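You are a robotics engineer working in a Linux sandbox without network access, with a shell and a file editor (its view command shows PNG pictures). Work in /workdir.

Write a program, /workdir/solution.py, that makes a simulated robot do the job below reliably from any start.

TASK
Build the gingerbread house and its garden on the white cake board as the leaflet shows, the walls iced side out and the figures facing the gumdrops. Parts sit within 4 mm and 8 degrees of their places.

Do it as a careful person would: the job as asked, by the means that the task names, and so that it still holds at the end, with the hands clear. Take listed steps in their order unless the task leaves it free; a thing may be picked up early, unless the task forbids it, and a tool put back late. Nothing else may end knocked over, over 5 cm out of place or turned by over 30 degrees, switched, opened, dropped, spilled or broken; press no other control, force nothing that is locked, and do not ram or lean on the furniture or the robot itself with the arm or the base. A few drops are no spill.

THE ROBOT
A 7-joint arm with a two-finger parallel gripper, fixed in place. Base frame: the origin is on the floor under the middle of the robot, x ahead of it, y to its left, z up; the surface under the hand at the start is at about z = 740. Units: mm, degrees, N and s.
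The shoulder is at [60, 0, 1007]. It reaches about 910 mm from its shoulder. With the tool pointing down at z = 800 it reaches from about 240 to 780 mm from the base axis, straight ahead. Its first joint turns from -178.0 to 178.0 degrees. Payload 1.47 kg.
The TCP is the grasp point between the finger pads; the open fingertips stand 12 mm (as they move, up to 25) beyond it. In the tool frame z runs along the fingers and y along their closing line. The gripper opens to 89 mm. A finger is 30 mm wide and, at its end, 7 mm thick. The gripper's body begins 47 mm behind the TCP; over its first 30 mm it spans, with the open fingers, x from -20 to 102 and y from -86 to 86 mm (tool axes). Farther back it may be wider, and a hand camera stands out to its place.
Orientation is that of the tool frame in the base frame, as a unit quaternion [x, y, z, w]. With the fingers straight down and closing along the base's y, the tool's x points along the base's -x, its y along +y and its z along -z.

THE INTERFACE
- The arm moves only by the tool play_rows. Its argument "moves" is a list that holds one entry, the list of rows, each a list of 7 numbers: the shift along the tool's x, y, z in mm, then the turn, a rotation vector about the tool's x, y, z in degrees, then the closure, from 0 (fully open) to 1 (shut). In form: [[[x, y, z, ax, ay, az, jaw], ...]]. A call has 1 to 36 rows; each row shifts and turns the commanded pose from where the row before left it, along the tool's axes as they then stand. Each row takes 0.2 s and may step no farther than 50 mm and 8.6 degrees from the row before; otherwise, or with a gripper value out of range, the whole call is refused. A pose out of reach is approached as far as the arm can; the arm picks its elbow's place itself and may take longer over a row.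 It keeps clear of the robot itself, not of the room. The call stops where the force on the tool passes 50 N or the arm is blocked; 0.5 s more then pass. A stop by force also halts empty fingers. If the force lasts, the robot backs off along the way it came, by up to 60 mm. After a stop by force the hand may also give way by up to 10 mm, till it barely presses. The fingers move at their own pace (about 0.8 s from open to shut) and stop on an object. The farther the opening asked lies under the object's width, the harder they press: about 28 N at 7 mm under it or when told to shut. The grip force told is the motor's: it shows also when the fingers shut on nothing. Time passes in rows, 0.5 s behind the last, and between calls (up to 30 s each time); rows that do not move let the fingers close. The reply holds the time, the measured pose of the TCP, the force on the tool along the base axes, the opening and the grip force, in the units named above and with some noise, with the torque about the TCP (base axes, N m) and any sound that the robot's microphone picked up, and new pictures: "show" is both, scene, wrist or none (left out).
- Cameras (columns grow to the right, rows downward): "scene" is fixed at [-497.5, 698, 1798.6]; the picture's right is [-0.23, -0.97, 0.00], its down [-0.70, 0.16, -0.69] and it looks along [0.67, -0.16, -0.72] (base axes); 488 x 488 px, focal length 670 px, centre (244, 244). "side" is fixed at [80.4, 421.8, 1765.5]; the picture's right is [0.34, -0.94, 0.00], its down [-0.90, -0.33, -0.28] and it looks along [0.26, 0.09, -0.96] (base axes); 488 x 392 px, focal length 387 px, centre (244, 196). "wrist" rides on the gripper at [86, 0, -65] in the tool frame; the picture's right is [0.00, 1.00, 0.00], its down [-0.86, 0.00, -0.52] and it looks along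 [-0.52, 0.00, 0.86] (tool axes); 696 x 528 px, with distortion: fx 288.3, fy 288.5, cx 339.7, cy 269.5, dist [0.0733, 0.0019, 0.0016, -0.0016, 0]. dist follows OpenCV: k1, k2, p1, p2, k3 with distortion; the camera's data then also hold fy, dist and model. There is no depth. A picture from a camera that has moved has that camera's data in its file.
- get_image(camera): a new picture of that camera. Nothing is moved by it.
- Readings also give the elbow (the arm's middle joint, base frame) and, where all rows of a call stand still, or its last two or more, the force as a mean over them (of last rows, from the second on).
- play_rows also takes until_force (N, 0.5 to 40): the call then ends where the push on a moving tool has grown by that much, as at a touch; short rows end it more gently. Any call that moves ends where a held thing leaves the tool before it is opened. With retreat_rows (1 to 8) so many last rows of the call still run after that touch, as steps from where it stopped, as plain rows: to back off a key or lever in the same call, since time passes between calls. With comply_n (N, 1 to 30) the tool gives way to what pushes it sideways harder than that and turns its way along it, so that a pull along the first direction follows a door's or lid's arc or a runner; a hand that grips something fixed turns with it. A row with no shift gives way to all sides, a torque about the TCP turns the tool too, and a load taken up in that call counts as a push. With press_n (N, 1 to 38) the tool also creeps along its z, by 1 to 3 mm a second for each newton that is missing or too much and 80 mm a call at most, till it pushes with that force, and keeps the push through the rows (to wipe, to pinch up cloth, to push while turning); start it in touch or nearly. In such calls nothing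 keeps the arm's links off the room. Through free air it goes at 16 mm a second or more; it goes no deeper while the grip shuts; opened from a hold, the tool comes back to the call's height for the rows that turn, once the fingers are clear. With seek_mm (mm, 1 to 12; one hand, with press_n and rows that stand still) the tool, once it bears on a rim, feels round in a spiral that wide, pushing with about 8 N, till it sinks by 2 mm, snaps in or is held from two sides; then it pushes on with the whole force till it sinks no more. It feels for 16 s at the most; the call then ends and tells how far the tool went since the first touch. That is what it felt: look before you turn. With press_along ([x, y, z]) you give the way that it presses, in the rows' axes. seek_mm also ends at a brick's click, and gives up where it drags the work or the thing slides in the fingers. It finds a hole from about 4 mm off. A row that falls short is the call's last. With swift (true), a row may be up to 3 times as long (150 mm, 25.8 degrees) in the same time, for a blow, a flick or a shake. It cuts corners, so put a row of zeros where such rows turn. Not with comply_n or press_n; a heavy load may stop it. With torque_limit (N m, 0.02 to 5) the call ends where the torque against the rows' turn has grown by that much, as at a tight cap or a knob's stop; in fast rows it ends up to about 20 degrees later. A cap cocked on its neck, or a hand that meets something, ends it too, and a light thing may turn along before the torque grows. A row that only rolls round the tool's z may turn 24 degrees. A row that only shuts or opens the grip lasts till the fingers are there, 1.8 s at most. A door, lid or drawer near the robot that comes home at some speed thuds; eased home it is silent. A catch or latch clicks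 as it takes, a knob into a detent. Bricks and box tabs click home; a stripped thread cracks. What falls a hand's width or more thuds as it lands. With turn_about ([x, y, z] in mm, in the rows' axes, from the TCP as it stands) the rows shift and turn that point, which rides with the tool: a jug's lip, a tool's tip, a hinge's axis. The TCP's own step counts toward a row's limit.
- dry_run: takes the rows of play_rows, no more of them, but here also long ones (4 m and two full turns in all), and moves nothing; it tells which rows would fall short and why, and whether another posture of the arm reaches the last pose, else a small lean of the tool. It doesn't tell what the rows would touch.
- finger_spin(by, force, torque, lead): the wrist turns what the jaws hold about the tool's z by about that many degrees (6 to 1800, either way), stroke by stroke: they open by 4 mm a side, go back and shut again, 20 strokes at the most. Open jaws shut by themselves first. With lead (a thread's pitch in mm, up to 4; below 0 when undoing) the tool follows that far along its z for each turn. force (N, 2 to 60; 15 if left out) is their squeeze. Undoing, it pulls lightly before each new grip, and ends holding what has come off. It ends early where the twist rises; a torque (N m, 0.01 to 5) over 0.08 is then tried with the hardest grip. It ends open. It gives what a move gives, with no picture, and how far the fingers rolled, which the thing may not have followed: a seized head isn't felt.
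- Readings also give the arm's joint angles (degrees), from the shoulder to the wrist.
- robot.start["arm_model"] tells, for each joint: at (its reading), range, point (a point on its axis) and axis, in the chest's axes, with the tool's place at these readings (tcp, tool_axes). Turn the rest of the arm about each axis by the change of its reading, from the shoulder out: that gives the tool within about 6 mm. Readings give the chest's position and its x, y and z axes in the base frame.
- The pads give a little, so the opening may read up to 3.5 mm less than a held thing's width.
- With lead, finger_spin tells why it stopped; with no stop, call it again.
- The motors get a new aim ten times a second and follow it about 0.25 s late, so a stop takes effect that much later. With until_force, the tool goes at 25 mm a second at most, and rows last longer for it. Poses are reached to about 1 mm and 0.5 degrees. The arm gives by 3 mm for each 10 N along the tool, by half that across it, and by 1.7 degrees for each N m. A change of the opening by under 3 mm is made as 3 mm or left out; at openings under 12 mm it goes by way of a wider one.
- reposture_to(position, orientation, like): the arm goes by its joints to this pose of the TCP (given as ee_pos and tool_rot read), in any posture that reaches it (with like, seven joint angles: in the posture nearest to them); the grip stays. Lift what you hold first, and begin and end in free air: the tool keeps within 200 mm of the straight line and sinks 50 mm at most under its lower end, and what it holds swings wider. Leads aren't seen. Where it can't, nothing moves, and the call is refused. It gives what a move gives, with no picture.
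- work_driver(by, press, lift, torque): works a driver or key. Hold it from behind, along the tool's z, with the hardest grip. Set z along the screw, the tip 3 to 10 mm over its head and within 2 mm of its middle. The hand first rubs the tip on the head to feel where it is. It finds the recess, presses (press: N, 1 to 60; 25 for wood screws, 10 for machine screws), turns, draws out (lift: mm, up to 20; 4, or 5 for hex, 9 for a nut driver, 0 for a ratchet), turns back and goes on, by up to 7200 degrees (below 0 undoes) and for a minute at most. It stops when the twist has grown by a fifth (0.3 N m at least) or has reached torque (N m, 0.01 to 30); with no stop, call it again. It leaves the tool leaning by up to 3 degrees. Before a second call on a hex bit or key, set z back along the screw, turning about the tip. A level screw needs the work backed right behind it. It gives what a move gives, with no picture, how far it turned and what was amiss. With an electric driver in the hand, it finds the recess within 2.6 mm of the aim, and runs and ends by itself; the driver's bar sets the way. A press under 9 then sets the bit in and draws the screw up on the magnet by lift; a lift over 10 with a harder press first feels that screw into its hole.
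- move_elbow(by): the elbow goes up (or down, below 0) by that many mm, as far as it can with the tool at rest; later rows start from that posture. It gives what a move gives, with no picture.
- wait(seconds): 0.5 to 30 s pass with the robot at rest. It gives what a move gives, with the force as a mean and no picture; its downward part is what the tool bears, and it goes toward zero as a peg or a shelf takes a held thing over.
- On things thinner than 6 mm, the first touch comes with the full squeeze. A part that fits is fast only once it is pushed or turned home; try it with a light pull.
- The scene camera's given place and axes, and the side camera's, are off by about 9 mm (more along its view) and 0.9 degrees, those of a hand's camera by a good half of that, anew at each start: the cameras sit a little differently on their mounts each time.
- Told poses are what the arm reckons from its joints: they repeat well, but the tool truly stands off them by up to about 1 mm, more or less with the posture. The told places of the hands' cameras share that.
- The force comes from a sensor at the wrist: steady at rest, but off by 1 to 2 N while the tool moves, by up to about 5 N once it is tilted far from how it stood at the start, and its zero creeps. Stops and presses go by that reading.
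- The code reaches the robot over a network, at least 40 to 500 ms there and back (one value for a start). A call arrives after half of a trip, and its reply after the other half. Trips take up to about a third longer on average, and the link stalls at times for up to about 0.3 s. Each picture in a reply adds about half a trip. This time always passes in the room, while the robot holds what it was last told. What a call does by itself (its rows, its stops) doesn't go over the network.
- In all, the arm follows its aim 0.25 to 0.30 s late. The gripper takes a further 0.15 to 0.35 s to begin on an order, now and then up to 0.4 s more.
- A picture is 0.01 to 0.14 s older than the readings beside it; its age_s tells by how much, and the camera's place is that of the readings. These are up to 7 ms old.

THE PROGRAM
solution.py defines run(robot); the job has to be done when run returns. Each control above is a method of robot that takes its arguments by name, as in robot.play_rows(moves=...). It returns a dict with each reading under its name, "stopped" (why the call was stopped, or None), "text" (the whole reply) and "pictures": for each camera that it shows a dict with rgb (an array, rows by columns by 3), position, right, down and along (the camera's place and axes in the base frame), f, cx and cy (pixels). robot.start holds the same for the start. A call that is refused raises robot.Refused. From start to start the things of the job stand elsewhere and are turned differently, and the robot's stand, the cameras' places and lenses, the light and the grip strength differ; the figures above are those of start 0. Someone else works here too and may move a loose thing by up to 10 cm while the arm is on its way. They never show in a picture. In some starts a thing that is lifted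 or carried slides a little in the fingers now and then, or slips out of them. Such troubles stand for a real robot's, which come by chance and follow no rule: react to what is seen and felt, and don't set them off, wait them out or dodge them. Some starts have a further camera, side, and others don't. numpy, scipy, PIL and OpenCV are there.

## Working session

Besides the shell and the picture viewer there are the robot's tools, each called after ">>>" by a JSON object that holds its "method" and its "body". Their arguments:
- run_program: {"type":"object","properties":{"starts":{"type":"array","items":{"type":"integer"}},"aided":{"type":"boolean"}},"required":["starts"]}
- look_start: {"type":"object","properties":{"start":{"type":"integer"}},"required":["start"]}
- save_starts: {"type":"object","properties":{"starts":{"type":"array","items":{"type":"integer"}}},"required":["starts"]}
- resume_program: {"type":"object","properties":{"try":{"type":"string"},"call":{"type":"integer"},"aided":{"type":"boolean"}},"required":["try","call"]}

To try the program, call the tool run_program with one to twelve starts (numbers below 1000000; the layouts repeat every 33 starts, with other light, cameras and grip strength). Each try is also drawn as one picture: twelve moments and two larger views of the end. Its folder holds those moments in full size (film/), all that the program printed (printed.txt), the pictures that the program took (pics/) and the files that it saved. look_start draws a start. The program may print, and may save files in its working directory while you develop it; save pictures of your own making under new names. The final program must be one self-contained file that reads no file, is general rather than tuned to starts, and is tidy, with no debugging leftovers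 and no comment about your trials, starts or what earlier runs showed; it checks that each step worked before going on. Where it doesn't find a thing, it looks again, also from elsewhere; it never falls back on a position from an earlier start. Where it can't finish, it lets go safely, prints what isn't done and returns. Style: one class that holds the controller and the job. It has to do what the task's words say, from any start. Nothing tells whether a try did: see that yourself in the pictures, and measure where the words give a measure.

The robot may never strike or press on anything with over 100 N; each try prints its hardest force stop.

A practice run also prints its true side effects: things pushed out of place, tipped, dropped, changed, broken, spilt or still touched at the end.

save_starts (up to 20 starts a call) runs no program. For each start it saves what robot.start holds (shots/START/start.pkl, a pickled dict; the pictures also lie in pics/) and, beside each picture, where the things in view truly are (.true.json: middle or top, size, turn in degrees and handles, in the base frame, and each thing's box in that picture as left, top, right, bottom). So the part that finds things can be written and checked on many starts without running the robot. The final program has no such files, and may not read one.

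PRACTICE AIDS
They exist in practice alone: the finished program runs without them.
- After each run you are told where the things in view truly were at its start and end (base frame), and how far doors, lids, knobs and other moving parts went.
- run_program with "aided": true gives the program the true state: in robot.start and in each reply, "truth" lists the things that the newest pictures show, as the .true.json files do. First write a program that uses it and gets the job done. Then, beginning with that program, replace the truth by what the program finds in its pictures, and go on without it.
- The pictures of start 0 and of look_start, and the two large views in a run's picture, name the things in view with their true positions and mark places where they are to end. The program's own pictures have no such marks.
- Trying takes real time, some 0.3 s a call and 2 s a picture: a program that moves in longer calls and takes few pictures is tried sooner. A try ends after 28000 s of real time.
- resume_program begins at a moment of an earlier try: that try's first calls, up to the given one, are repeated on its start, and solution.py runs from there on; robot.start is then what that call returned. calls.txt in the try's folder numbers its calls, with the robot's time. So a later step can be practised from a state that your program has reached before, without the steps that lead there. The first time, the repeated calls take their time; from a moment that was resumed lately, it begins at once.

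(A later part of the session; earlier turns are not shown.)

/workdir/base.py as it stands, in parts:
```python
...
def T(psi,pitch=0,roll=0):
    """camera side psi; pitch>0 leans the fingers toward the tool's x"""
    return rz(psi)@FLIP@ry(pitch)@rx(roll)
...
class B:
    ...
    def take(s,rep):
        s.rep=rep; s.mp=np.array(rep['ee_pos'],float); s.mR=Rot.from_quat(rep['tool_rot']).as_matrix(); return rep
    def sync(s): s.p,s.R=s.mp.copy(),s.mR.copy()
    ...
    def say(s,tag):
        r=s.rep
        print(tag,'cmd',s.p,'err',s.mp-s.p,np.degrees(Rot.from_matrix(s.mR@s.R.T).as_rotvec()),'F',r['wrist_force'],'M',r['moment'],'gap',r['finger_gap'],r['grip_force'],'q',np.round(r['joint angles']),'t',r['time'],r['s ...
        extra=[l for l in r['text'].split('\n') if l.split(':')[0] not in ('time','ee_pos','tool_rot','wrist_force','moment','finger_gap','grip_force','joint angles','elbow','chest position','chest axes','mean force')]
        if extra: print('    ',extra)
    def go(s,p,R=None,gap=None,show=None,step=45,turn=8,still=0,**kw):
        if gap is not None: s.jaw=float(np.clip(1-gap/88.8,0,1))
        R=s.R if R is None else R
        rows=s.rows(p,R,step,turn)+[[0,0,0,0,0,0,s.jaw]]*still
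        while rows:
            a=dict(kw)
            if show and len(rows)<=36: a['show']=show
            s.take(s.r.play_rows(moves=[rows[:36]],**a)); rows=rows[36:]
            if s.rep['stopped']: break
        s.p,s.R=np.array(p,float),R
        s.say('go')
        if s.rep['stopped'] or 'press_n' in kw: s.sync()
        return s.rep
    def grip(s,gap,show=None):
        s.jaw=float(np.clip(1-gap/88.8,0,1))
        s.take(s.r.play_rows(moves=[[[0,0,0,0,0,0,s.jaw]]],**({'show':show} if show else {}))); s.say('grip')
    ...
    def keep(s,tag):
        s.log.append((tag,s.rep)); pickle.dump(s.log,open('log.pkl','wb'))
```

View /workdir/v/a.png

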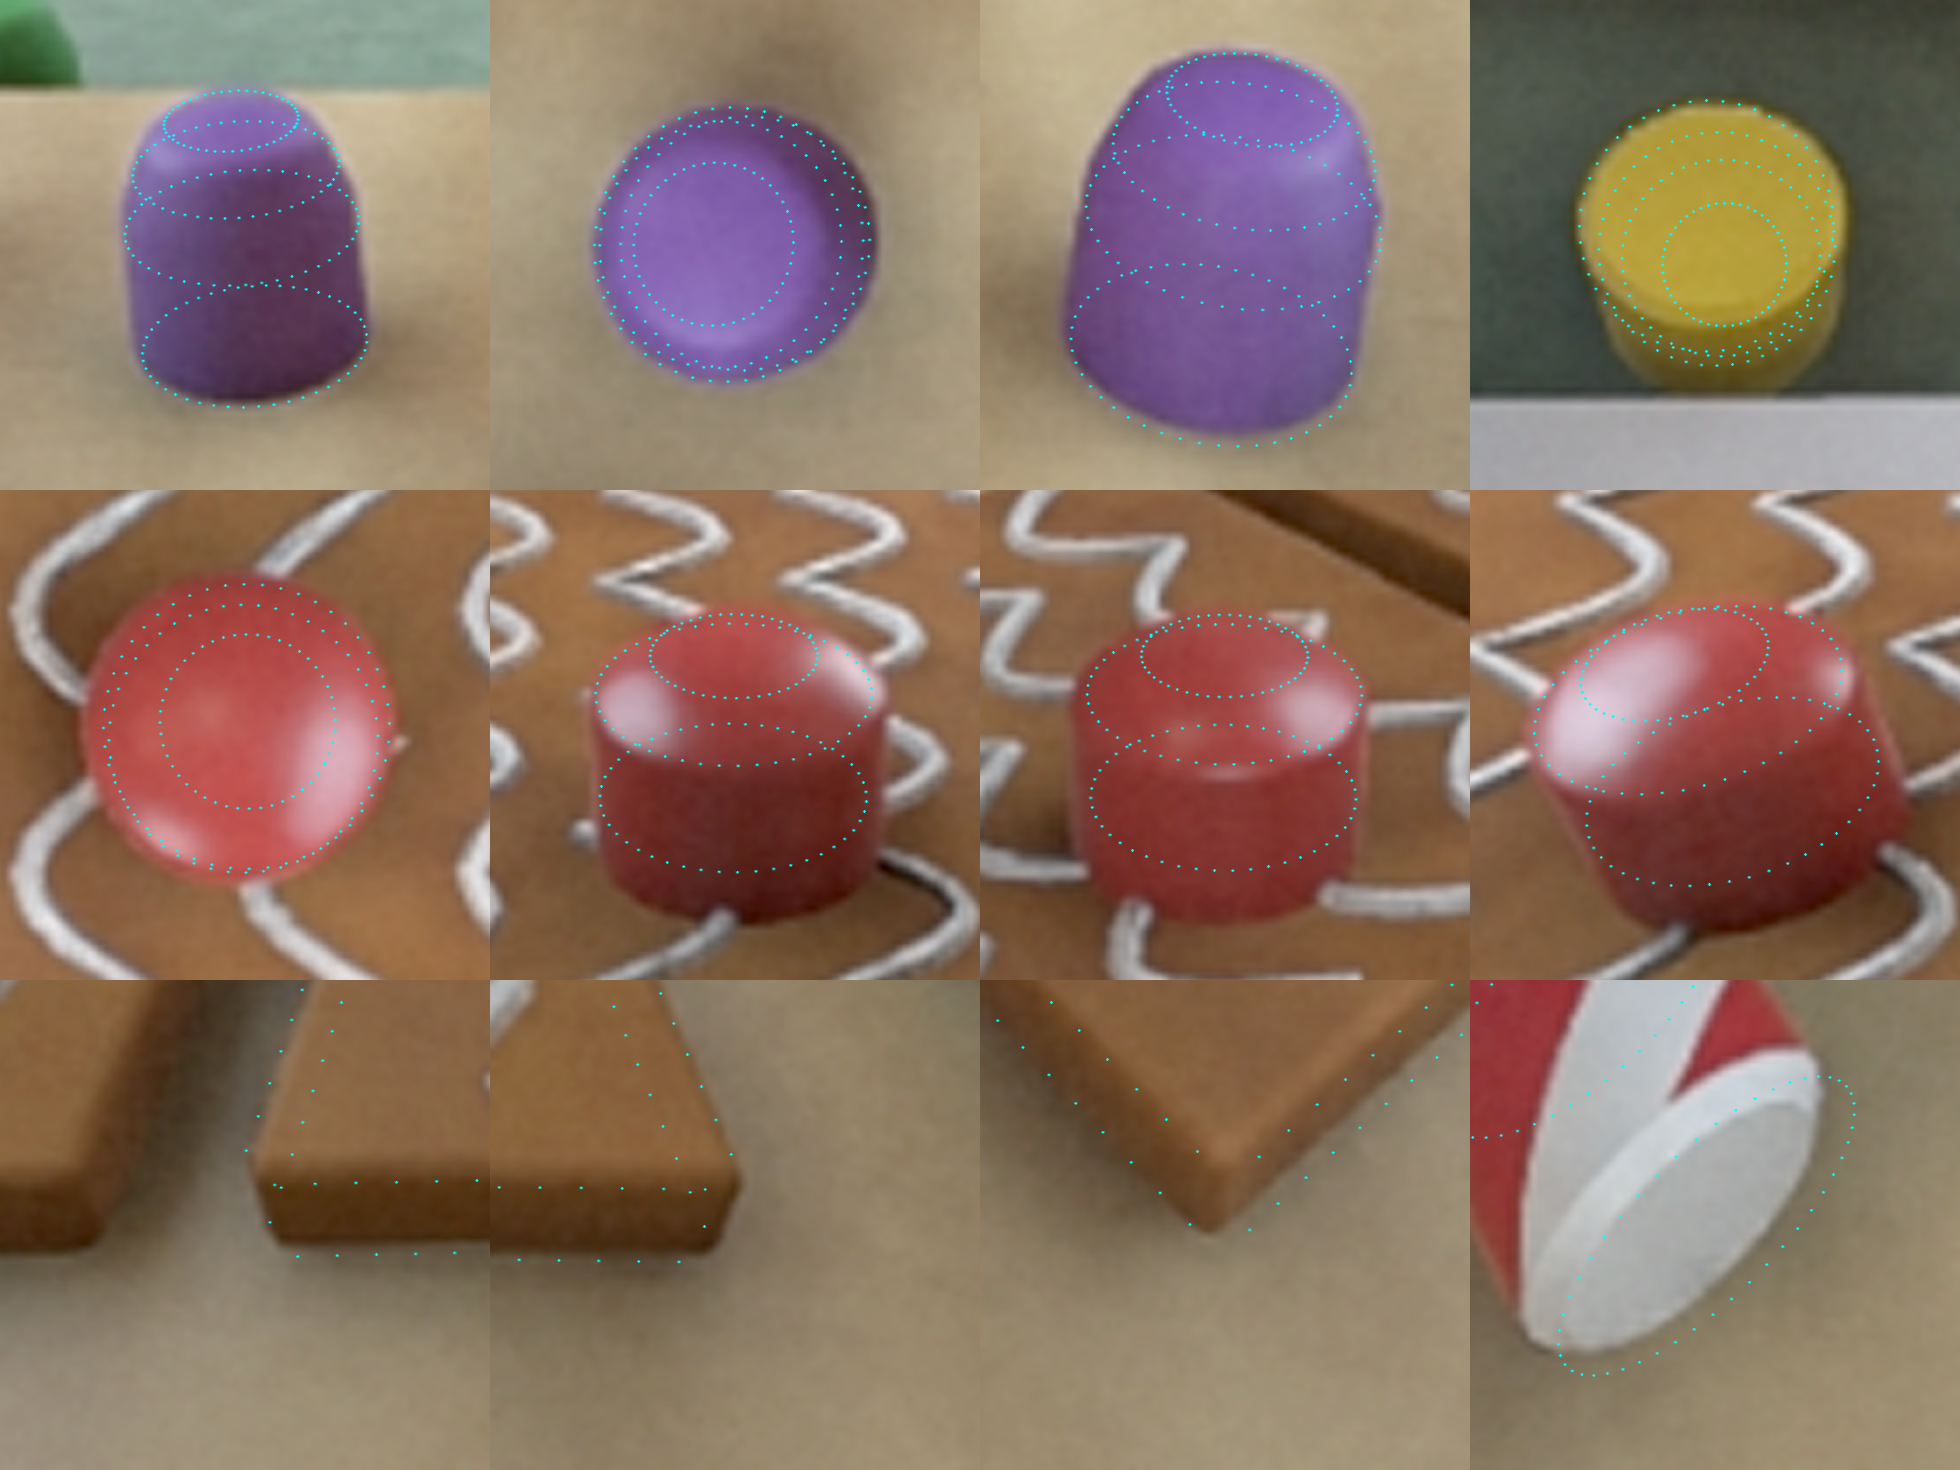

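```bash
cd /workdir; python3 - <<'E'
s=open('base.py').read()
s=s.replace("""        if s.rep['stopped'] or 'press_n' in kw: s.sync()
""","""        if s.rep['stopped'] or 'press_n' in kw or 'out of reach' in s.rep['text']: s.sync()
        if 'out of reach' in s.rep['text']: raise RuntimeError('reach')
""").replace("'chest axes','mean force')","'chest axes','mean force',\"joints allow a turn about the tool's z of\")")
s=s.replace("    def grip(","""    def raw(s,steps,**kw):
        s.take(s.r.play_rows(moves=[[[*map(float,s.R.T@np.array(d[:3])),*map(float,s.R.T@np.array(d[3:] if len(d)>3 else [0,0,0])),s.jaw] for d in steps]],**kw)); s.say('raw'); s.sync()
    def grip(""")
open('base.py','w').write(s)
E
cat base.py > solution.py; cat >> solution.py <<'E'
def run(robot):
    b=B(robot)
    R=T(-90)
    b.go([450,200,1000],R,gap=30)
    b.go([475,362,900],R,show='wrist'); b.keep('pre'); b.go([475,362,857],step=15); b.grip(0,show='wrist'); b.keep('gr')
    b.go([475,362,880],step=8);b.go([475,362,990],show='both'); b.keep('up'); b.go([450,30,990]); 
    for k,(dx,dy,dyaw) in enumerate([(0,0,0),(1.5,0,0),(0,1.5,0),(-1.2,-1.2,0.7),(1.5,0,0),(0,1.5,0),(-1.2,-1.2,0.7)]):
        print('----',dx,dy,dyaw)
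        b.go([450+dx,30+dy,873],T(-90+dyaw),still=2,show='wrist' if k==0 else None); b.keep('hov')
        b.go([450+dx,30+dy,855],step=1.5,until_force=3)
        if b.mp[2]>860:
            if k<4: b.raw([[0,0,0]]*3,press_n=8,seek_mm=3)
            else:
                t=np.arange(0,37)/36; r=2.2*t**.6; sp=np.c_[r*np.cos(t*6*np.pi),r*np.sin(t*6*np.pi),0*t]
                b.raw(np.diff(sp,axis=0),press_n=3)
        b.go(b.p+[0,0,18],step=5)
E
```

```text
(no output)
```

>>> {"method": "run_program", "body": {"starts": [6]}}

```text
start 6: the program ran to its end; ended at 54 s after 28 calls; force stops 0; side effects: gh front broken; bit~0/0 is still touched; picture: runs/008_start6/film.png
truly, at the start (base frame, mm): slotted cake board middle [460.0, 30.0, 748.0], turned -90.0 degrees; back gable middle [545.0, 362.0, 804.0], turned -90.0 degrees; door gable middle [475.0, 362.0, 804.0], turned -90.0 degrees; gingerbread wall middle [405.0, 384.0, 779.0], turned -90.0 degrees; gingerbread wall middle [405.0, 256.0, 779.0], turned -90.0 degrees; gingerbread tree middle [545.0, 228.0, 786.0], turned -90.0 degrees; gingerbread tree middle [475.0, 228.0, 786.0], turned -90.0 degrees; gingerbread man middle [340.0, 270.0, 779.0], turned -90.0 degrees; gingerbread snowman middle [340.0, 370.0, 780.0], turned -90.0 degrees; roof slab middle [532.0, -220.0, 767.0], turned -90.0 degrees; roof slab middle [442.0, -220.0, 767.0], turned -90.0 degrees; long candy stick middle [369.0, -220.0, 768.0], turned 0.0 degrees; short candy stick middle [545.0, -355.0, 775.0], turned 90.0 degrees; short candy stick middle [497.0, -355.0, 775.0], turned 90.0 degrees; short candy stick middle [449.0, -355.0, 775.0], turned 90.0 degrees; short candy stick middle [401.0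, -355.0, 775.0], turned 90.0 degrees
truly, at the end (base frame, mm): slotted cake board middle [460.0, 30.0, 748.0], turned -90.0 degrees; back gable middle [545.0, 362.0, 804.0], turned -90.0 degrees; door gable middle [-8852.0, 4847.0, -59942.0], turned -90.0 degrees; gingerbread wall middle [405.0, 384.0, 779.0], turned -90.0 degrees; gingerbread wall middle [405.0, 256.0, 779.0], turned -90.0 degrees; gingerbread tree middle [545.0, 228.0, 786.0], turned -90.0 degrees; gingerbread tree middle [475.0, 228.0, 786.0], turned -90.0 degrees; gingerbread man middle [340.0, 270.0, 779.0], turned -90.0 degrees; gingerbread snowman middle [340.0, 370.0, 780.0], turned -90.0 degrees; roof slab middle [532.0, -220.0, 767.0], turned -90.0 degrees; roof slab middle [442.0, -220.0, 767.0], turned -90.0 degrees; long candy stick middle [369.0, -220.0, 768.0], turned 0.0 degrees; short candy stick middle [545.0, -355.0, 775.0], turned 90.0 degrees; short candy stick middle [497.0, -355.0, 775.0], turned 90.0 degrees; short candy stick middle [449.0, -355.0, 775.0], turned 90.0 degrees; short candy stick middle [401.0, -355.0, 775.0], turned 90.0 degrees
] M [0.03, -0.02, 0.0] gap 6.0 24.9 q [-20.  -8.  24. 141.   4.  46.  92.] t 26.8 
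go cmd [450.   31.5 855. ] err [ 0.7 -0.1  1.3] [-0.08  0.24 -0.16] F [-0.2, 0.1, 0.2] M [-0.01, -0.04, 0.0] gap 6.0 24.5 q [-20.  -5.  24. 142.   3.  43.  92.] t 29.8 
go cmd [450.   31.5 873. ] err [ 0.4 -0.5  1.1] [-0.08  0.08 -0.16] F [0.0, -0.1, 0.2] M [0.02, 0.0, 0.0] gap 6.0 24.8 q [-20.  -8.  24. 141.   4.  46.  92.] t 31.2 
---- -1.2 -1.2 0.7
go cmd [448.8  28.8 873. ] err [ 0.7 -0.4  0.7] [-0.08  0.08 -0.05] F [-0.1, 0.0, 0.3] M [0.01, -0.01, 0.0] gap 6.0 25.2 q [-20.  -8.  24. 141.   4.  46.  90.] t 32.4 
go cmd [448.8  28.8 855. ] err [ 1.  -0.6  0.8] [-0.08  0.24 -0.05] F [-0.1, 0.2, 0.4] M [-0.02, -0.03, 0.0] gap 6.0 25.0 q [-20.  -5.  24. 142.   3.  43.  91.] t 35.4 
go cmd [448.8  28.8 873. ] err [ 0.7 -0.4  1.3] [-0.08  0.08 -0.05] F [-0.1, -0.1, 0.0] M [0.01, -0.03, 0.0] gap 6.0 25.0 q [-19.  -8.  24. 141.   4.  46.  90.] t 36.8 
---- 1.5 0 0
go cmd [451.5  30.  873. ] err [ 0.2 -0.6  1.1] [-0.08  0.08  0.16] F [-0.1, 0.0, 0.2] M [0.0, -0.02, 0.0] gap 6.0 25.3 q [-20.  -7.  24. 141.   4.  46.  91.] t 38.0 
go cmd [451.5  30.  855. ] err [ 0.3 -0.7  0.6] [-0.08  0.08  0.16] F [-0.1, 0.0, 0.2] M [-0.01, -0.02, 0.0] gap 6.0 25.1 q [-20.  -5.  24. 142.   3.  43.  92.] t 41.0 
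go cmd [451.5  30.  873. ] err [ 0.6 -0.1  0.9] [-0.08  0.08  0.16] F [-0.2, 0.0, 0.0] M [0.0, -0.03, 0.0] gap 6.0 25.4 q [-19.  -7.  24. 141.   4.  46.  91.] t 42.4 
---- 0 1.5 0
go cmd [450.   31.5 873. ] err [ 0.9 -0.1  1. ] [-0.08  0.08  0.16] F [0.0, -0.1, 0.2] M [0.01, -0.01, -0.01] gap 6.0 25.4 q [-19.  -8.  24. 141.   4.  46.  91.] t 43.6 
go cmd [450.   31.5 855. ] err [ 0.5 -0.6  1.5] [-0.08  0.08  0.16] F [0.0, 0.0, 0.4] M [0.0, 0.01, 0.0] gap 6.0 25.4 q [-19.  -5.  24. 142.   3.  43.  92.] t 46.6 
go cmd [450.   31.5 873. ] err [ 0.2 -0.1  0.8] [-0.08  0.08  0.16] F [-0.1, 0.1, 0.1] M [-0.02, -0.03, 0.01] gap 6.0 24.7 q [-19.  -8.  24. 141.   4.  46.  91.] t 48.1 
---- -1.2 -1.2 0.7
go cmd [448.8  28.8 873. ] err [0.6 0.  0.7] [-0.08  0.08  0.11] F [-0.1, 0.0, 0.1] M [0.01, -0.04, 0.0] gap 6.0 25.1 q [-19.  -8.  23. 141.   4.  46.  90.] t 49.3 
go cmd [448.8  28.8 855. ] err [ 0.9 -0.4  0.8] [-0.08  0.08  0.11] F [-0.1, -0.1, 0.3] M [0.03, -0.03, -0.01] gap 6.0 25.3 q [-19.  -5.  23. 142.   3.  43.  91.] t 52.4 
go cmd [448.8  28.8 873. ] err [ 0.2 -0.6  0.4] [-0.08  0.08  0.11] F [0.0, -0.2, 0.0] M [0.04, -0.01, 0.0] gap 6.0 24.7 q [-19.  -8.  23. 142.   4.  46.  90.] t 53.8
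```

```bash
cd /workdir; cat runs/008_start6/printed.txt | sed 's/ q \[[^]]*\]//' | cut -c1-330
```

```text
go cmd [ 450.  200. 1000.] err [0.5 0.1 0.4] [-0.24  0.24 -0.16] F [0.2, 0.2, 0.0] M [-0.02, 0.02, -0.01] gap 30.0 0.0 t 3.0 
go cmd [475. 362. 900.] err [1.4 0.3 0.5] [-0.16  0.16 -0.16] F [-0.1, 0.2, 0.2] M [-0.02, -0.03, 0.0] gap 30.0 0.1 t 4.6 
go cmd [475. 362. 857.] err [ 0.8 -0.3  0.6] [-0.08  0.08 -0.16] F [0.2, 0.2, 0.2] M [-0.01, 0.02, 0.01] gap 30.0 0.1 t 5.9 
grip cmd [475. 362. 857.] err [0.  0.2 0.3] [-0.08  0.08 -0.16] F [0.0, -0.1, 0.2] M [0.01, 0.0, 0.01] gap 6.0 25.1 t 7.3 
     ['heard: crash']
go cmd [475. 362. 880.] err [ 0.4 -0.2  0.9] [-0.08  0.08 -0.16] F [0.0, 0.1, 0.0] M [0.0, -0.01, 0.01] gap 6.0 25.0 t 8.6 
go cmd [475. 362. 990.] err [-0.2 -0.8  0.2] [-0.16  0.16 -0.16] F [0.1, 0.0, -0.6] M [0.02, 0.0, 0.0] gap 6.0 24.6 t 9.8 
go cmd [450.  30. 990.] err [0.9 0.4 0.4] [-0.08  0.24 -0.16] F [-0.1, 0.2, 0.1] M [-0.01, -0.01, 0.0] gap 6.0 25.0 t 12.8 
---- 0 0 0
go cmd [450.  30. 873.] err [ 0.1 -0.3  1.2] [-0.08  0.08 -0.16] F [0.0, -0.2, 0.2] M [0.03, -0.01, 0.01] gap 6.0 25.0 t 15.2 
go cmd [450.  30. 855.] err [0.1 0.4 0.6] [-0.08  0.24 -0.16] F [0.1, 0.1, 0.2] M [-0.01, 0.01, 0.0] gap 6.0 25.7 t 18.4 
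go cmd [450.  30. 873.] err [ 0.5 -0.4  0.8] [-0.08  0.08 -0.16] F [0.1, 0.1, -0.1] M [-0.02, 0.01, 0.0] gap 6.0 25.7 t 19.9 
---- 1.5 0 0
go cmd [451.5  30.  873. ] err [ 0.4 -0.4  0.5] [-0.08  0.24 -0.16] F [-0.1, 0.0, 0.0] M [0.01, -0.02, -0.01] gap 6.0 25.3 t 21.1 
go cmd [451.5  30.  855. ] err [ 0.5 -0.6  0.8] [-0.08  0.24 -0.16] F [0.1, 0.0, 0.1] M [0.0, 0.01, 0.0] gap 6.0 25.2 t 24.1 
go cmd [451.5  30.  873. ] err [ 0.4 -0.2  1. ] [-0.08  0.08 -0.16] F [-0.1, 0.0, 0.2] M [0.0, -0.03, 0.0] gap 6.0 25.2 t 25.6 
---- 0 1.5 0
go cmd [450.   31.5 873. ] err [ 0.4 -0.3  0.8] [-0.08  0.24 -0.16] F [-0.1, -0.2, 0.2] M [0.03, -0.02, 0.0] gap 6.0 24.9 t 26.8 
go cmd [450.   31.5 855. ] err [ 0.7 -0.1  1.3] [-0.08  0.24 -0.16] F [-0.2, 0.1, 0.2] M [-0.01, -0.04, 0.0] gap 6.0 24.5 t 29.8 
go cmd [450.   31.5 873. ] err [ 0.4 -0.5  1.1] [-0.08  0.08 -0.16] F [0.0, -0.1, 0.2] M [0.02, 0.0, 0.0] gap 6.0 24.8 t 31.2 
---- -1.2 -1.2 0.7
go cmd [448.8  28.8 873. ] err [ 0.7 -0.4  0.7] [-0.08  0.08 -0.05] F [-0.1, 0.0, 0.3] M [0.01, -0.01, 0.0] gap 6.0 25.2 t 32.4 
go cmd [448.8  28.8 855. ] err [ 1.  -0.6  0.8] [-0.08  0.24 -0.05] F [-0.1, 0.2, 0.4] M [-0.02, -0.03, 0.0] gap 6.0 25.0 t 35.4 
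go cmd [448.8  28.8 873. ] err [ 0.7 -0.4  1.3] [-0.08  0.08 -0.05] F [-0.1, -0.1, 0.0] M [0.01, -0.03, 0.0] gap 6.0 25.0 t 36.8 
---- 1.5 0 0
go cmd [451.5  30.  873. ] err [ 0.2 -0.6  1.1] [-0.08  0.08  0.16] F [-0.1, 0.0, 0.2] M [0.0, -0.02, 0.0] gap 6.0 25.3 t 38.0 
go cmd [451.5  30.  855. ] err [ 0.3 -0.7  0.6] [-0.08  0.08  0.16] F [-0.1, 0.0, 0.2] M [-0.01, -0.02, 0.0] gap 6.0 25.1 t 41.0 
go cmd [451.5  30.  873. ] err [ 0.6 -0.1  0.9] [-0.08  0.08  0.16] F [-0.2, 0.0, 0.0] M [0.0, -0.03, 0.0] gap 6.0 25.4 t 42.4 
---- 0 1.5 0
go cmd [450.   31.5 873. ] err [ 0.9 -0.1  1. ] [-0.08  0.08  0.16] F [0.0, -0.1, 0.2] M [0.01, -0.01, -0.01] gap 6.0 25.4 t 43.6 
go cmd [450.   31.5 855. ] err [ 0.5 -0.6  1.5] [-0.08  0.08  0.16] F [0.0, 0.0, 0.4] M [0.0, 0.01, 0.0] gap 6.0 25.4 t 46.6 
go cmd [450.   31.5 873. ] err [ 0.2 -0.1  0.8] [-0.08  0.08  0.16] F [-0.1, 0.1, 0.1] M [-0.02, -0.03, 0.01] gap 6.0 24.7 t 48.1 
---- -1.2 -1.2 0.7
go cmd [448.8  28.8 873. ] err [0.6 0.  0.7] [-0.08  0.08  0.11] F [-0.1, 0.0, 0.1] M [0.01, -0.04, 0.0] gap 6.0 25.1 t 49.3 
go cmd [448.8  28.8 855. ] err [ 0.9 -0.4  0.8] [-0.08  0.08  0.11] F [-0.1, -0.1, 0.3] M [0.03, -0.03, -0.01] gap 6.0 25.3 t 52.4 
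go cmd [448.8  28.8 873. ] err [ 0.2 -0.6  0.4] [-0.08  0.08  0.11] F [0.0, -0.2, 0.0] M [0.04, -0.01, 0.0] gap 6.0 24.7 t 53.8 
```

```bash
cd /workdir; cat base.py > solution.py; cat >> solution.py <<'E'
def run(robot):
    b=B(robot); b.say=lambda t:None
    R=T(-90)
    b.go([450,200,1000],R,gap=24)
    def ramp(name,p,R,w,unders):
        p=np.array(p,float)
        b.go(p+[0,0,60],R,gap=w+14); b.go(p,step=15)
        out=[]
        for u in unders:
            b.grip(w-u); r=b.rep; h=r.get('heard')
            r2=b.take(robot.wait(seconds=1)); h=h or r2.get('heard')
            out.append(f"{u}:{r['finger_gap']}/{r['grip_force']}/{r2['grip_force']}"+(f' {h}' if h else ''))
            b.grip(w+14)
            if h: break
        print(name,*out)
        b.go(p+[0,0,90])
    U=[0.5,1,1.5,2,2.5,3,3.5,4,4.5,5,6,7]
    ramp('back',[545,362,857],R,7,U)
    ramp('tree',[545,228,825],R,7,U)
    ramp('wall',[405,256,815],R,7,U)
    ramp('man',[340,270,815],R,7,U)
    b.go([450,0,1000])
    ramp('knob',[442,-220,790],R,22,[1,2,3,4,5,6,7,10])
    ramp('post',[497,-355,810],T(-120),12,[1,2,3,4,5,6,7,10])
    ramp('gum',[366.5,-339.2,784],T(-120),19,[1,2,3,4,5,6,7,10])
E
```

```text
(no output)
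```

>>> {"method": "run_program", "body": {"starts": [6]}}

```text
start 6: the program ran to its end; ended at 322 s after 221 calls; force stops 0; side effects: gh back broken; gh side1 broken; gh tree0 broken; gh man broken; gh roof1 broken; picture: runs/009_start6/film.png
truly, at the start (base frame, mm): slotted cake board middle [460.0, 30.0, 748.0], turned -90.0 degrees; back gable middle [545.0, 362.0, 804.0], turned -90.0 degrees; door gable middle [475.0, 362.0, 804.0], turned -90.0 degrees; gingerbread wall middle [405.0, 384.0, 779.0], turned -90.0 degrees; gingerbread wall middle [405.0, 256.0, 779.0], turned -90.0 degrees; gingerbread tree middle [545.0, 228.0, 786.0], turned -90.0 degrees; gingerbread tree middle [475.0, 228.0, 786.0], turned -90.0 degrees; gingerbread man middle [340.0, 270.0, 779.0], turned -90.0 degrees; gingerbread snowman middle [340.0, 370.0, 780.0], turned -90.0 degrees; roof slab middle [532.0, -220.0, 767.0], turned -90.0 degrees; roof slab middle [442.0, -220.0, 767.0], turned -90.0 degrees; long candy stick middle [369.0, -220.0, 768.0], turned 0.0 degrees; short candy stick middle [545.0, -355.0, 775.0], turned 90.0 degrees; short candy stick middle [497.0, -355.0, 775.0], turned 90.0 degrees; short candy stick middle [449.0, -355.0, 775.0], turned 90.0 degrees; short candy stick middle [401.0, -355.0, 775.0], turned 90.0 degrees
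truly, at the end (base frame, mm): slotted cake board middle [460.0, 30.0, 748.0], turned -90.0 degrees; back gable middle [-8851.0, 3847.0, -59942.0], turned -90.0 degrees; door gable middle [475.0, 362.0, 804.0], turned -90.0 degrees; gingerbread wall middle [405.0, 384.0, 779.0], turned -90.0 degrees; gingerbread wall middle [-8853.0, 6847.0, -59967.0], turned -90.0 degrees; gingerbread tree middle [-8853.0, 7847.0, -59960.0], turned -90.0 degrees; gingerbread tree middle [475.0, 228.0, 786.0], turned -90.0 degrees; gingerbread man middle [339.0, 271.0, 779.0], turned -90.0 degrees; gingerbread snowman middle [340.0, 370.0, 780.0], turned -90.0 degrees; roof slab middle [532.0, -220.0, 767.0], turned -90.0 degrees; roof slab middle [441.0, -220.0, 767.0], turned -90.0 degrees; long candy stick middle [369.0, -220.0, 768.0], turned 0.0 degrees; short candy stick middle [545.0, -355.0, 775.0], turned 90.0 degrees; short candy stick middle [497.0, -355.0, 775.0], turned 89.0 degrees; short candy stick middle [449.0, -355.0, 775.0], turned 90.0 degrees; short candy stick middle [406.0, -358.0, 775.0], turned 92.0 degrees
back 0.5:7.2/1.6/1.4 1:7.2/2.5/2.3 1.5:6.9/22.2/22.6 2:7.2/6.3/5.9 2.5:6.9/21.7/22.0 3:6.9/22.5/22.1 3.5:6.9/23.2/23.4 4:6.9/23.8/23.5 4.5:6.9/23.5/23.5 5:6.9/22.8/23.0 6:6.0/24.7/25.2 crash
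tree 0.5:7.2/2.4/2.2 1:7.2/2.3/3.2 1.5:6.9/21.3/21.8 2:6.9/6.1/6.4 2.5:6.9/22.2/22.2 3:6.9/23.4/22.9 3.5:6.9/22.0/22.1 4:6.9/23.7/23.5 4.5:6.9/23.7/23.8 5:6.9/24.3/23.5 6:8.4/25.7/26.3 crash
wall 0.5:7.2/0.0/0.0 1:7.2/0.9/0.9 1.5:6.9/21.4/22.1 2:6.9/6.7/6.1 2.5:6.9/22.3/22.3 3:6.9/23.1/23.0 3.5:6.9/23.5/23.4 4:6.9/24.0/24.1 4.5:6.9/23.6/23.7 5:6.9/23.6/24.0 6:0.0/20.7/20.3 crash
man 0.5:6.9/2.6/2.1 1:6.9/3.1/2.7 1.5:6.9/21.7/21.8 2:6.9/6.2/6.2 2.5:6.9/21.9/21.8 3:6.9/22.8/22.9 3.5:6.9/21.7/22.4 4:6.9/24.0/23.8 4.5:6.9/23.7/23.8 5:6.9/24.1/23.7 6:6.9/25.7/26.1 crash
knob 1:21.6/2.0/1.5 2:21.6/4.7/4.8 3:21.6/7.4/8.0 4:21.6/12.8/12.8 5:21.6/14.7/15.3 6:21.6/20.2/16.5 crash
post 1:12.0/2.4/2.1 2:12.0/4.9/4.9 3:12.0/11.3/11.1 4:12.0/11.6/11.4 5:12.0/17.0/17.4 6:12.0/17.1/16.3 7:12.0/18.2/18.7 10:12.0/22.5/23.0
gum 1:18.3/1.0/0.9 2:18.3/5.0/5.1 3:18.3/7.3/7.5 4:18.3/9.7/9.7 5:18.3/14.9/15.2 6:18.3/15.4/15.6 7:18.3/20.9/21.2 10:18.3/22.1/21.9
```

```bash
cd /workdir; cat base.py > solution.py; cat >> solution.py <<'E'
def run(robot):
    b=B(robot); b.say=lambda t:None
    R=T(-90)
    b.go([450,200,1000],R,gap=24)
    def seq(name,asks,op=21,rows=1):
        out=[]
        for u in asks:
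            t=b.rep['time']
            if rows==1: b.grip(u)
            else:
                g=np.linspace(op,u,rows+1)[1:]
                b.take(robot.play_rows(moves=[[[0,0,0,0,0,0,float(1-x/88.8)] for x in g]+[[0,0,0,0,0,0,float(1-u/88.8)]]*3]))
            r=b.rep; h=r.get('heard')
            out.append(f"{u}:{r['finger_gap']}/{r['grip_force']}/{r['time']-t:.1f}s"+(f' {h}' if h else ''))
            if op: b.grip(op)
            if h: break
        print(name,*out)
    seq('air',[7,6.5,6,5.8,5.6,5.5,5.4,5.2,5,4.8,4.5,4,3,2])
    b.go([405,256,875],R);b.go([405,256,815],step=15)
    seq('wall',[6,5.8,5.6,5.5,5.4,5.3,5.2,5.1,5,4.9,4.8,4.7,4.6,4.5])
    seq('wall',[5,5,5,5.5,5.5,5.2,5.2,4.8,4.8])
    b.grip(30); seq('wall30',[5,5,5.5,5.5,5.2,4.8,4.5,4],op=30)
    b.grip(14); seq('wall14',[5,5,5.5,5.5,5.2,4.8,4.5,4],op=14)
    b.grip(21); seq('wallrows',[5,5.5,5.2,4.8,4.5,4],rows=4)
    seq('wallstay',[6.5,3.4,6.4,3.2],op=0)
E
```

```text
(no output)
```

>>> {"method": "run_program", "body": {"starts": [6,1]}}

```text
start 6: the program ran to its end; ended at 181 s after 128 calls; force stops 0; side effects: gh side1 is still touched; picture: runs/010_start6/film.png
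truly, at the start (base frame, mm): slotted cake board middle [460.0, 30.0, 748.0], turned -90.0 degrees; back gable middle [545.0, 362.0, 804.0], turned -90.0 degrees; door gable middle [475.0, 362.0, 804.0], turned -90.0 degrees; gingerbread wall middle [405.0, 384.0, 779.0], turned -90.0 degrees; gingerbread wall middle [405.0, 256.0, 779.0], turned -90.0 degrees; gingerbread tree middle [545.0, 228.0, 786.0], turned -90.0 degrees; gingerbread tree middle [475.0, 228.0, 786.0], turned -90.0 degrees; gingerbread man middle [340.0, 270.0, 779.0], turned -90.0 degrees; gingerbread snowman middle [340.0, 370.0, 780.0], turned -90.0 degrees; roof slab middle [532.0, -220.0, 767.0], turned -90.0 degrees; roof slab middle [442.0, -220.0, 767.0], turned -90.0 degrees; long candy stick middle [369.0, -220.0, 768.0], turned 0.0 degrees; short candy stick middle [545.0, -355.0, 775.0], turned 90.0 degrees; short candy stick middle [497.0, -355.0, 775.0], turned 90.0 degrees; short candy stick middle [449.0, -355.0, 775.0], turned 90.0 degrees; short candy stick middle [401.0, -355.0, 775.0], turned 90.0 degrees
truly, at the end (base frame, mm): slotted cake board middle [460.0, 30.0, 748.0], turned -90.0 degrees; back gable middle [545.0, 362.0, 804.0], turned -90.0 degrees; door gable middle [475.0, 362.0, 804.0], turned -90.0 degrees; gingerbread wall middle [405.0, 384.0, 779.0], turned -90.0 degrees; gingerbread wall middle [405.0, 256.0, 779.0], turned -90.0 degrees; gingerbread tree middle [545.0, 228.0, 786.0], turned -90.0 degrees; gingerbread tree middle [475.0, 228.0, 786.0], turned -90.0 degrees; gingerbread man middle [340.0, 270.0, 779.0], turned -90.0 degrees; gingerbread snowman middle [340.0, 370.0, 780.0], turned -90.0 degrees; roof slab middle [532.0, -220.0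, 767.0], turned -90.0 degrees; roof slab middle [442.0, -220.0, 767.0], turned -90.0 degrees; long candy stick middle [369.0, -220.0, 768.0], turned 0.0 degrees; short candy stick middle [545.0, -355.0, 775.0], turned 90.0 degrees; short candy stick middle [497.0, -355.0, 775.0], turned 90.0 degrees; short candy stick middle [449.0, -355.0, 775.0], turned 90.0 degrees; short candy stick middle [401.0, -355.0, 775.0], turned 90.0 degrees
air 7:6.3/0.1/1.4s 6.5:6.3/0.0/1.4s 6:5.1/0.1/1.2s 5.8:6.9/0.1/1.2s 5.6:5.1/0.0/1.2s 5.5:4.8/0.0/1.2s 5.4:5.7/0.0/1.2s 5.2:5.1/0.1/1.2s 5:4.5/0.0/1.4s 4.8:4.8/0.0/1.2s 4.5:3.6/0.0/1.2s 4:3.6/0.0/1.4s 3:3.3/0.0/1.4s 2:2.7/0.1/1.4s
wall 6:7.2/2.8/1.2s 5.8:7.2/2.7/1.4s 5.6:6.9/21.5/1.2s 5.5:6.9/21.8/1.2s 5.4:6.9/21.8/1.6s 5.3:6.9/21.4/1.6s 5.2:6.9/6.0/1.4s 5.1:6.9/21.8/1.3s 5:6.9/5.8/1.4s 4.9:6.9/21.6/1.4s 4.8:6.9/5.9/1.2s 4.7:6.9/22.4/1.4s 4.6:6.9/23.1/1.5s 4.5:6.9/7.1/1.7s
wall 5:6.9/4.1/1.2s 5:6.9/22.0/1.4s 5:6.9/6.1/1.4s 5.5:6.9/3.9/1.2s 5.5:6.9/3.6/1.2s 5.2:6.9/22.1/1.4s 5.2:6.9/20.9/1.2s 4.8:6.9/5.8/1.3s 4.8:6.9/22.3/1.7s
wall30 5:6.9/5.9/1.4s 5:6.9/22.5/1.6s 5.5:6.9/21.0/1.4s 5.5:6.9/22.1/1.2s 5.2:6.9/5.8/1.2s 4.8:6.9/22.2/1.6s 4.5:6.9/22.7/2.0s 4:6.9/22.8/1.2s
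wall14 5:6.9/6.2/1.0s 5:6.9/22.4/1.4s 5.5:6.9/20.8/1.8s 5.5:6.9/21.6/1.4s 5.2:6.9/6.6/1.2s 4.8:6.9/21.9/1.2s 4.5:6.9/22.7/1.2s 4:6.9/22.9/1.2s
wallrows 5:6.9/22.7/2.9s 5.5:6.9/21.3/3.4s 5.2:6.9/4.4/3.1s 4.8:6.9/6.9/3.2s 4.5:6.9/22.4/2.5s 4:6.9/22.8/3.4s
wallstay 6.5:7.2/1.8/1.2s 3.4:6.9/13.3/2.3s 6.4:7.2/0.2/1.5s 3.2:6.9/13.7/1.7s

start 1: the program ran to its end; ended at 182 s after 106 calls; force stops 0; side effects: gh side0 broken; picture: runs/010_start1/film.png
truly, at the start (base frame, mm): slotted cake board middle [460.0, -70.0, 748.0], turned -90.0 degrees; back gable middle [545.0, 262.0, 804.0], turned -90.0 degrees; door gable middle [475.0, 262.0, 804.0], turned -90.0 degrees; gingerbread wall middle [405.0, 284.0, 779.0], turned -90.0 degrees; gingerbread wall middle [405.0, 156.0, 779.0], turned -90.0 degrees; gingerbread tree middle [545.0, 128.0, 786.0], turned -90.0 degrees; gingerbread tree middle [475.0, 128.0, 786.0], turned -90.0 degrees; gingerbread man middle [340.0, 170.0, 779.0], turned -90.0 degrees; gingerbread snowman middle [340.0, 270.0, 780.0], turned -90.0 degrees; roof slab middle [530.0, -346.0, 767.0], turned -94.0 degrees; roof slab middle [440.0, -340.0, 767.0], turned -94.0 degrees; long candy stick middle [367.0, -336.0, 768.0], turned -4.0 degrees; short candy stick middle [535.0, -482.0, 775.0], turned 86.0 degrees; short candy stick middle [487.0, -479.0, 775.0], turned 86.0 degrees; short candy stick middle [439.0, -476.0, 775.0], turned 86.0 degrees; short candy stick middle [391.0, -473.0, 775.0], turned 86.0 degrees
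truly, at the end (base frame, mm): slotted cake board middle [460.0, -70.0, 748.0], turned -90.0 degrees; back gable middle [545.0, 262.0, 804.0], turned -90.0 degrees; door gable middle [475.0, 262.0, 804.0], turned -90.0 degrees; gingerbread wall middle [-8852.0, 5747.0, -59967.0], turned -90.0 degrees; gingerbread wall middle [405.0, 156.0, 779.0], turned -90.0 degrees; gingerbread tree middle [545.0, 128.0, 786.0], turned -90.0 degrees; gingerbread tree middle [475.0, 128.0, 786.0], turned -90.0 degrees; gingerbread man middle [340.0, 170.0, 779.0], turned -90.0 degrees; gingerbread snowman middle [340.0, 270.0, 780.0], turned -90.0 degrees; roof slab middle [530.0, -346.0, 767.0], turned -94.0 degrees; roof slab middle [440.0, -340.0, 767.0], turned -94.0 degrees; long candy stick middle [367.0, -336.0, 768.0], turned -4.0 degrees; short candy stick middle [535.0, -482.0, 775.0], turned 86.0 degrees; short candy stick middle [487.0, -479.0, 775.0], turned 86.0 degrees; short candy stick middle [439.0, -476.0, 775.0], turned 86.0 degrees; short candy stick middle [391.0, -473.0, 775.0], turned 86.0 degrees
air 7:7.2/0.1/1.7s 6.5:6.5/0.1/1.5s 6:5.1/0.0/1.5s 5.8:6.5/0.1/1.6s 5.6:4.8/0.1/1.5s 5.5:5.1/0.1/1.5s 5.4:4.8/0.0/1.7s 5.2:5.5/0.1/1.4s 5:4.8/0.0/1.5s 4.8:4.0/0.2/1.5s 4.5:4.0/0.0/1.7s 4:4.0/0.0/1.5s 3:3.6/0.0/1.6s 2:1.5/0.2/1.5s
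wall 6:7.2/3.6/1.6s 5.8:7.2/3.2/1.7s 5.6:2.5/0.0/1.9s crash
wall 5:4.0/0.1/1.5s 5:6.1/0.0/1.5s 5:6.1/0.1/1.5s 5.5:5.5/0.0/1.5s 5.5:5.5/0.1/1.6s 5.2:5.1/0.0/1.6s 5.2:4.8/0.0/1.6s 4.8:5.5/0.0/1.5s 4.8:5.1/0.0/1.5s
wall30 5:4.4/0.0/1.4s 5:4.8/0.0/1.5s 5.5:5.5/0.0/1.5s 5.5:5.1/0.1/1.5s 5.2:4.8/0.1/1.5s 4.8:5.5/0.0/1.7s 4.5:3.6/0.1/1.7s 4:3.2/0.1/1.7s
wall14 5:4.4/0.2/1.6s 5:4.8/0.0/1.5s 5.5:5.1/0.1/1.5s 5.5:4.8/0.1/1.5s 5.2:5.1/0.1/1.6s 4.8:4.8/0.0/1.7s 4.5:3.6/0.2/1.6s 4:3.2/0.1/1.7s
wallrows 5:5.5/0.1/3.3s 5.5:5.5/0.0/3.2s 5.2:4.4/0.0/3.3s 4.8:4.8/0.1/3.7s 4.5:4.4/0.0/3.5s 4:4.0/0.1/4.1s
wallstay 6.5:6.1/0.0/1.7s 3.4:3.6/0.0/1.7s 6.4:5.5/0.0/1.7s 3.2:2.5/0.1/1.6s
```

```bash
cd /workdir; cat base.py > solution.py; cat >> solution.py <<'E'
def run(robot):
    b=B(robot); b.say=lambda t:None
    R=T(-90)
    b.go([450,200,1000],R,gap=24)
    def seq(asks,n,op=20):
        out=[]
        for k in range(n):
            o=[]
            for u in asks:
                t=b.rep['time']; b.grip(u)
                r=b.rep; h=r.get('heard')
                o.append(f"{r['grip_force']}"+(f"({r['finger_gap']},{r['time']-t:.1f}s)" if k==0 else '')+(f' {h}' if h else ''))
            out.append('>'.join(o)); b.grip(op+0.37*k)
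        print(asks,' | '.join(out))
    b.go([405,256,875],R);b.go([405,256,815],step=15)
    seq([6.0],16)
    seq([6.3,3.2],10)
    seq([6.3,3.8],10)
    seq([6.3,4.2],10)
    seq([6.3,4.8],10)
    seq([6.6,3.5],10)
    seq([7.0,3.9],10)
    seq([8.0,4.8],8)
    seq([6.3,3.2,5.5],6)
E
```

```text
(no output)
```

>>> {"method": "run_program", "body": {"starts": [6]}}

```text
start 6: the program ran to its end; ended at 351 s after 263 calls; force stops 0; side effects: none; picture: runs/011_start6/film.png
truly, at the start (base frame, mm): slotted cake board middle [460.0, 30.0, 748.0], turned -90.0 degrees; back gable middle [545.0, 362.0, 804.0], turned -90.0 degrees; door gable middle [475.0, 362.0, 804.0], turned -90.0 degrees; gingerbread wall middle [405.0, 384.0, 779.0], turned -90.0 degrees; gingerbread wall middle [405.0, 256.0, 779.0], turned -90.0 degrees; gingerbread tree middle [545.0, 228.0, 786.0], turned -90.0 degrees; gingerbread tree middle [475.0, 228.0, 786.0], turned -90.0 degrees; gingerbread man middle [340.0, 270.0, 779.0], turned -90.0 degrees; gingerbread snowman middle [340.0, 370.0, 780.0], turned -90.0 degrees; roof slab middle [532.0, -220.0, 767.0], turned -90.0 degrees; roof slab middle [442.0, -220.0, 767.0], turned -90.0 degrees; long candy stick middle [369.0, -220.0, 768.0], turned 0.0 degrees; short candy stick middle [545.0, -355.0, 775.0], turned 90.0 degrees; short candy stick middle [497.0, -355.0, 775.0], turned 90.0 degrees; short candy stick middle [449.0, -355.0, 775.0], turned 90.0 degrees; short candy stick middle [401.0, -355.0, 775.0], turned 90.0 degrees
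truly, at the end (base frame, mm): slotted cake board middle [460.0, 30.0, 748.0], turned -90.0 degrees; back gable middle [545.0, 362.0, 804.0], turned -90.0 degrees; door gable middle [475.0, 362.0, 804.0], turned -90.0 degrees; gingerbread wall middle [405.0, 384.0, 779.0], turned -90.0 degrees; gingerbread wall middle [405.0, 257.0, 779.0], turned -90.0 degrees; gingerbread tree middle [545.0, 228.0, 786.0], turned -90.0 degrees; gingerbread tree middle [475.0, 228.0, 786.0], turned -90.0 degrees; gingerbread man middle [340.0, 270.0, 779.0], turned -90.0 degrees; gingerbread snowman middle [340.0, 370.0, 780.0], turned -90.0 degrees; roof slab middle [532.0, -220.0, 767.0], turned -90.0 degrees; roof slab middle [442.0, -220.0, 767.0], turned -90.0 degrees; long candy stick middle [369.0, -220.0, 768.0], turned 0.0 degrees; short candy stick middle [545.0, -355.0, 775.0], turned 90.0 degrees; short candy stick middle [497.0, -355.0, 775.0], turned 90.0 degrees; short candy stick middle [449.0, -355.0, 775.0], turned 90.0 degrees; short candy stick middle [401.0, -355.0, 775.0], turned 90.0 degrees
[6.0] 1.5(7.2,1.4s) | 2.4 | 2.6 | 2.9 | 2.8 | 3.6 | 2.7 | 2.6 | 2.5 | 2.7 | 2.5 | 2.3 | 2.5 | 3.0 | 2.9 | 2.7
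[6.3, 3.2] 3.3(6.9,1.2s)>13.7(6.9,1.6s) | 1.1>13.8 | 0.9>13.6 | 0.8>13.5 | 1.0>13.6 | 0.6>20.4 | 1.6>13.4 | 0.6>20.5 | 1.5>14.1 | 1.1>21.0
[6.3, 3.8] 1.8(6.9,1.2s)>20.9(6.9,1.2s) | 2.2>11.2 | 0.4>11.2 | 0.4>11.3 | 0.6>11.0 | 0.5>21.2 | 1.5>21.7 | 1.4>21.3 | 2.0>10.9 | 0.6>11.5
[6.3, 4.2] 0.6(7.2,1.2s)>9.4(6.9,1.4s) | 0.1>10.2 | 1.0>20.8 | 1.4>9.0 | 0.2>9.0 | 0.6>20.6 | 2.1>8.8 | 0.2>20.4 | 2.0>21.5 | 1.6>21.1
[6.3, 4.8] 2.0(6.9,1.2s)>6.7(6.9,1.2s) | 0.1>5.2 | 3.5>21.4 | 1.9>6.7 | 0.1>6.2 | 0.0>5.4 | 3.4>22.2 | 1.8>7.0 | 0.1>5.8 | 0.1>5.5
[6.6, 3.5] 0.1(7.2,1.8s)>18.1(6.9,1.5s) | 1.4>14.2 | 1.4>12.9 | 0.3>12.4 | 0.5>10.4 | 1.1>13.0 | 1.0>10.5 | 0.1>10.3 | 0.1>11.0 | 1.2>10.8
[7.0, 3.9] 0.1(6.9,1.4s)>20.6(6.9,1.2s) | 1.7>11.1 | 1.1>11.3 | 0.9>21.5 | 1.9>11.3 | 0.4>20.5 | 1.8>11.7 | 1.0>11.6 | 0.5>11.6 | 0.5>11.0
[8.0, 4.8] 0.1(8.7,1.2s)>5.3(6.9,1.6s) | 0.0>22.1 | 0.1>22.1 | 0.0>5.6 | 0.0>4.9 | 0.0>21.7 | 0.0>5.8 | 0.0>4.8
[6.3, 3.2, 5.5] 3.6(6.9,1.4s)>22.2(6.9,1.2s)>1.9(7.2,1.3s) | 3.5>7.1>5.2 | 4.1>22.5>1.1 | 2.2>21.0>21.4 | 1.4>14.0>3.9 | 2.8>22.3>22.0
```

```bash
cd /workdir; cat base.py > solution.py; cat >> solution.py <<'E'
def run(robot):
    b=B(robot); b.say=lambda t:None
    R=T(-90); P=np.array([405,256,815.])
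    b.go([450,200,1000],R,gap=24)
    J=lambda g:float(1-g/88.8)
    def f(): 
        r=b.rep; return f"{r['grip_force']}"+(' '+r['heard'] if r.get('heard') else '')
    b.go([405,256,875],R);b.go(P,step=15)
    for name,p,Q in (('yaw4',P,T(-86)),('roll5',P,T(-90,0,5)),('off2',P+[2.5,0,0],R)):
        out=[]
        for k in range(10):
            b.go(p,Q); b.grip(4.5); a=f()+f"@{b.rep['finger_gap']}"; b.go(P,R); out.append(a+'>'+f()); b.grip(20+.37*k)
        print(name,' | '.join(out))
    for name,g0,n in (('ramp12',16,14),('ramp30',12,30)):
        out=[]
        for k in range(8):
            b.grip(g0+.2*k)
            b.take(robot.play_rows(moves=[[[0,0,.02*(-1)**i,0,0,0,J(g)] for i,g in enumerate(np.linspace(g0,4.5,n))]])); b.take(robot.wait(seconds=.5)); out.append(f()); b.grip(20)
        print(name,' | '.join(out))
    for u in (5.9,5.8,5.7):
        out=[]
        for k in range(14):
            b.grip(u); out.append(f()); b.grip(18+.37*k)
        print(u,' | '.join(out))
    b.grip(6); print('hold',f())
    b.go(P+[0,0,25],step=5); b.take(robot.wait(seconds=1)); print('weight',b.rep['mean force'])
    b.go(P+[12,0,25]); b.go(P+[12,0,12],step=3)
    for k in range(9):
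        b.go(b.p+[0,0,-1],still=2); print('push',b.mp,b.rep['wrist_force'],b.rep['moment'],f())
E
```

```text
(no output)
```

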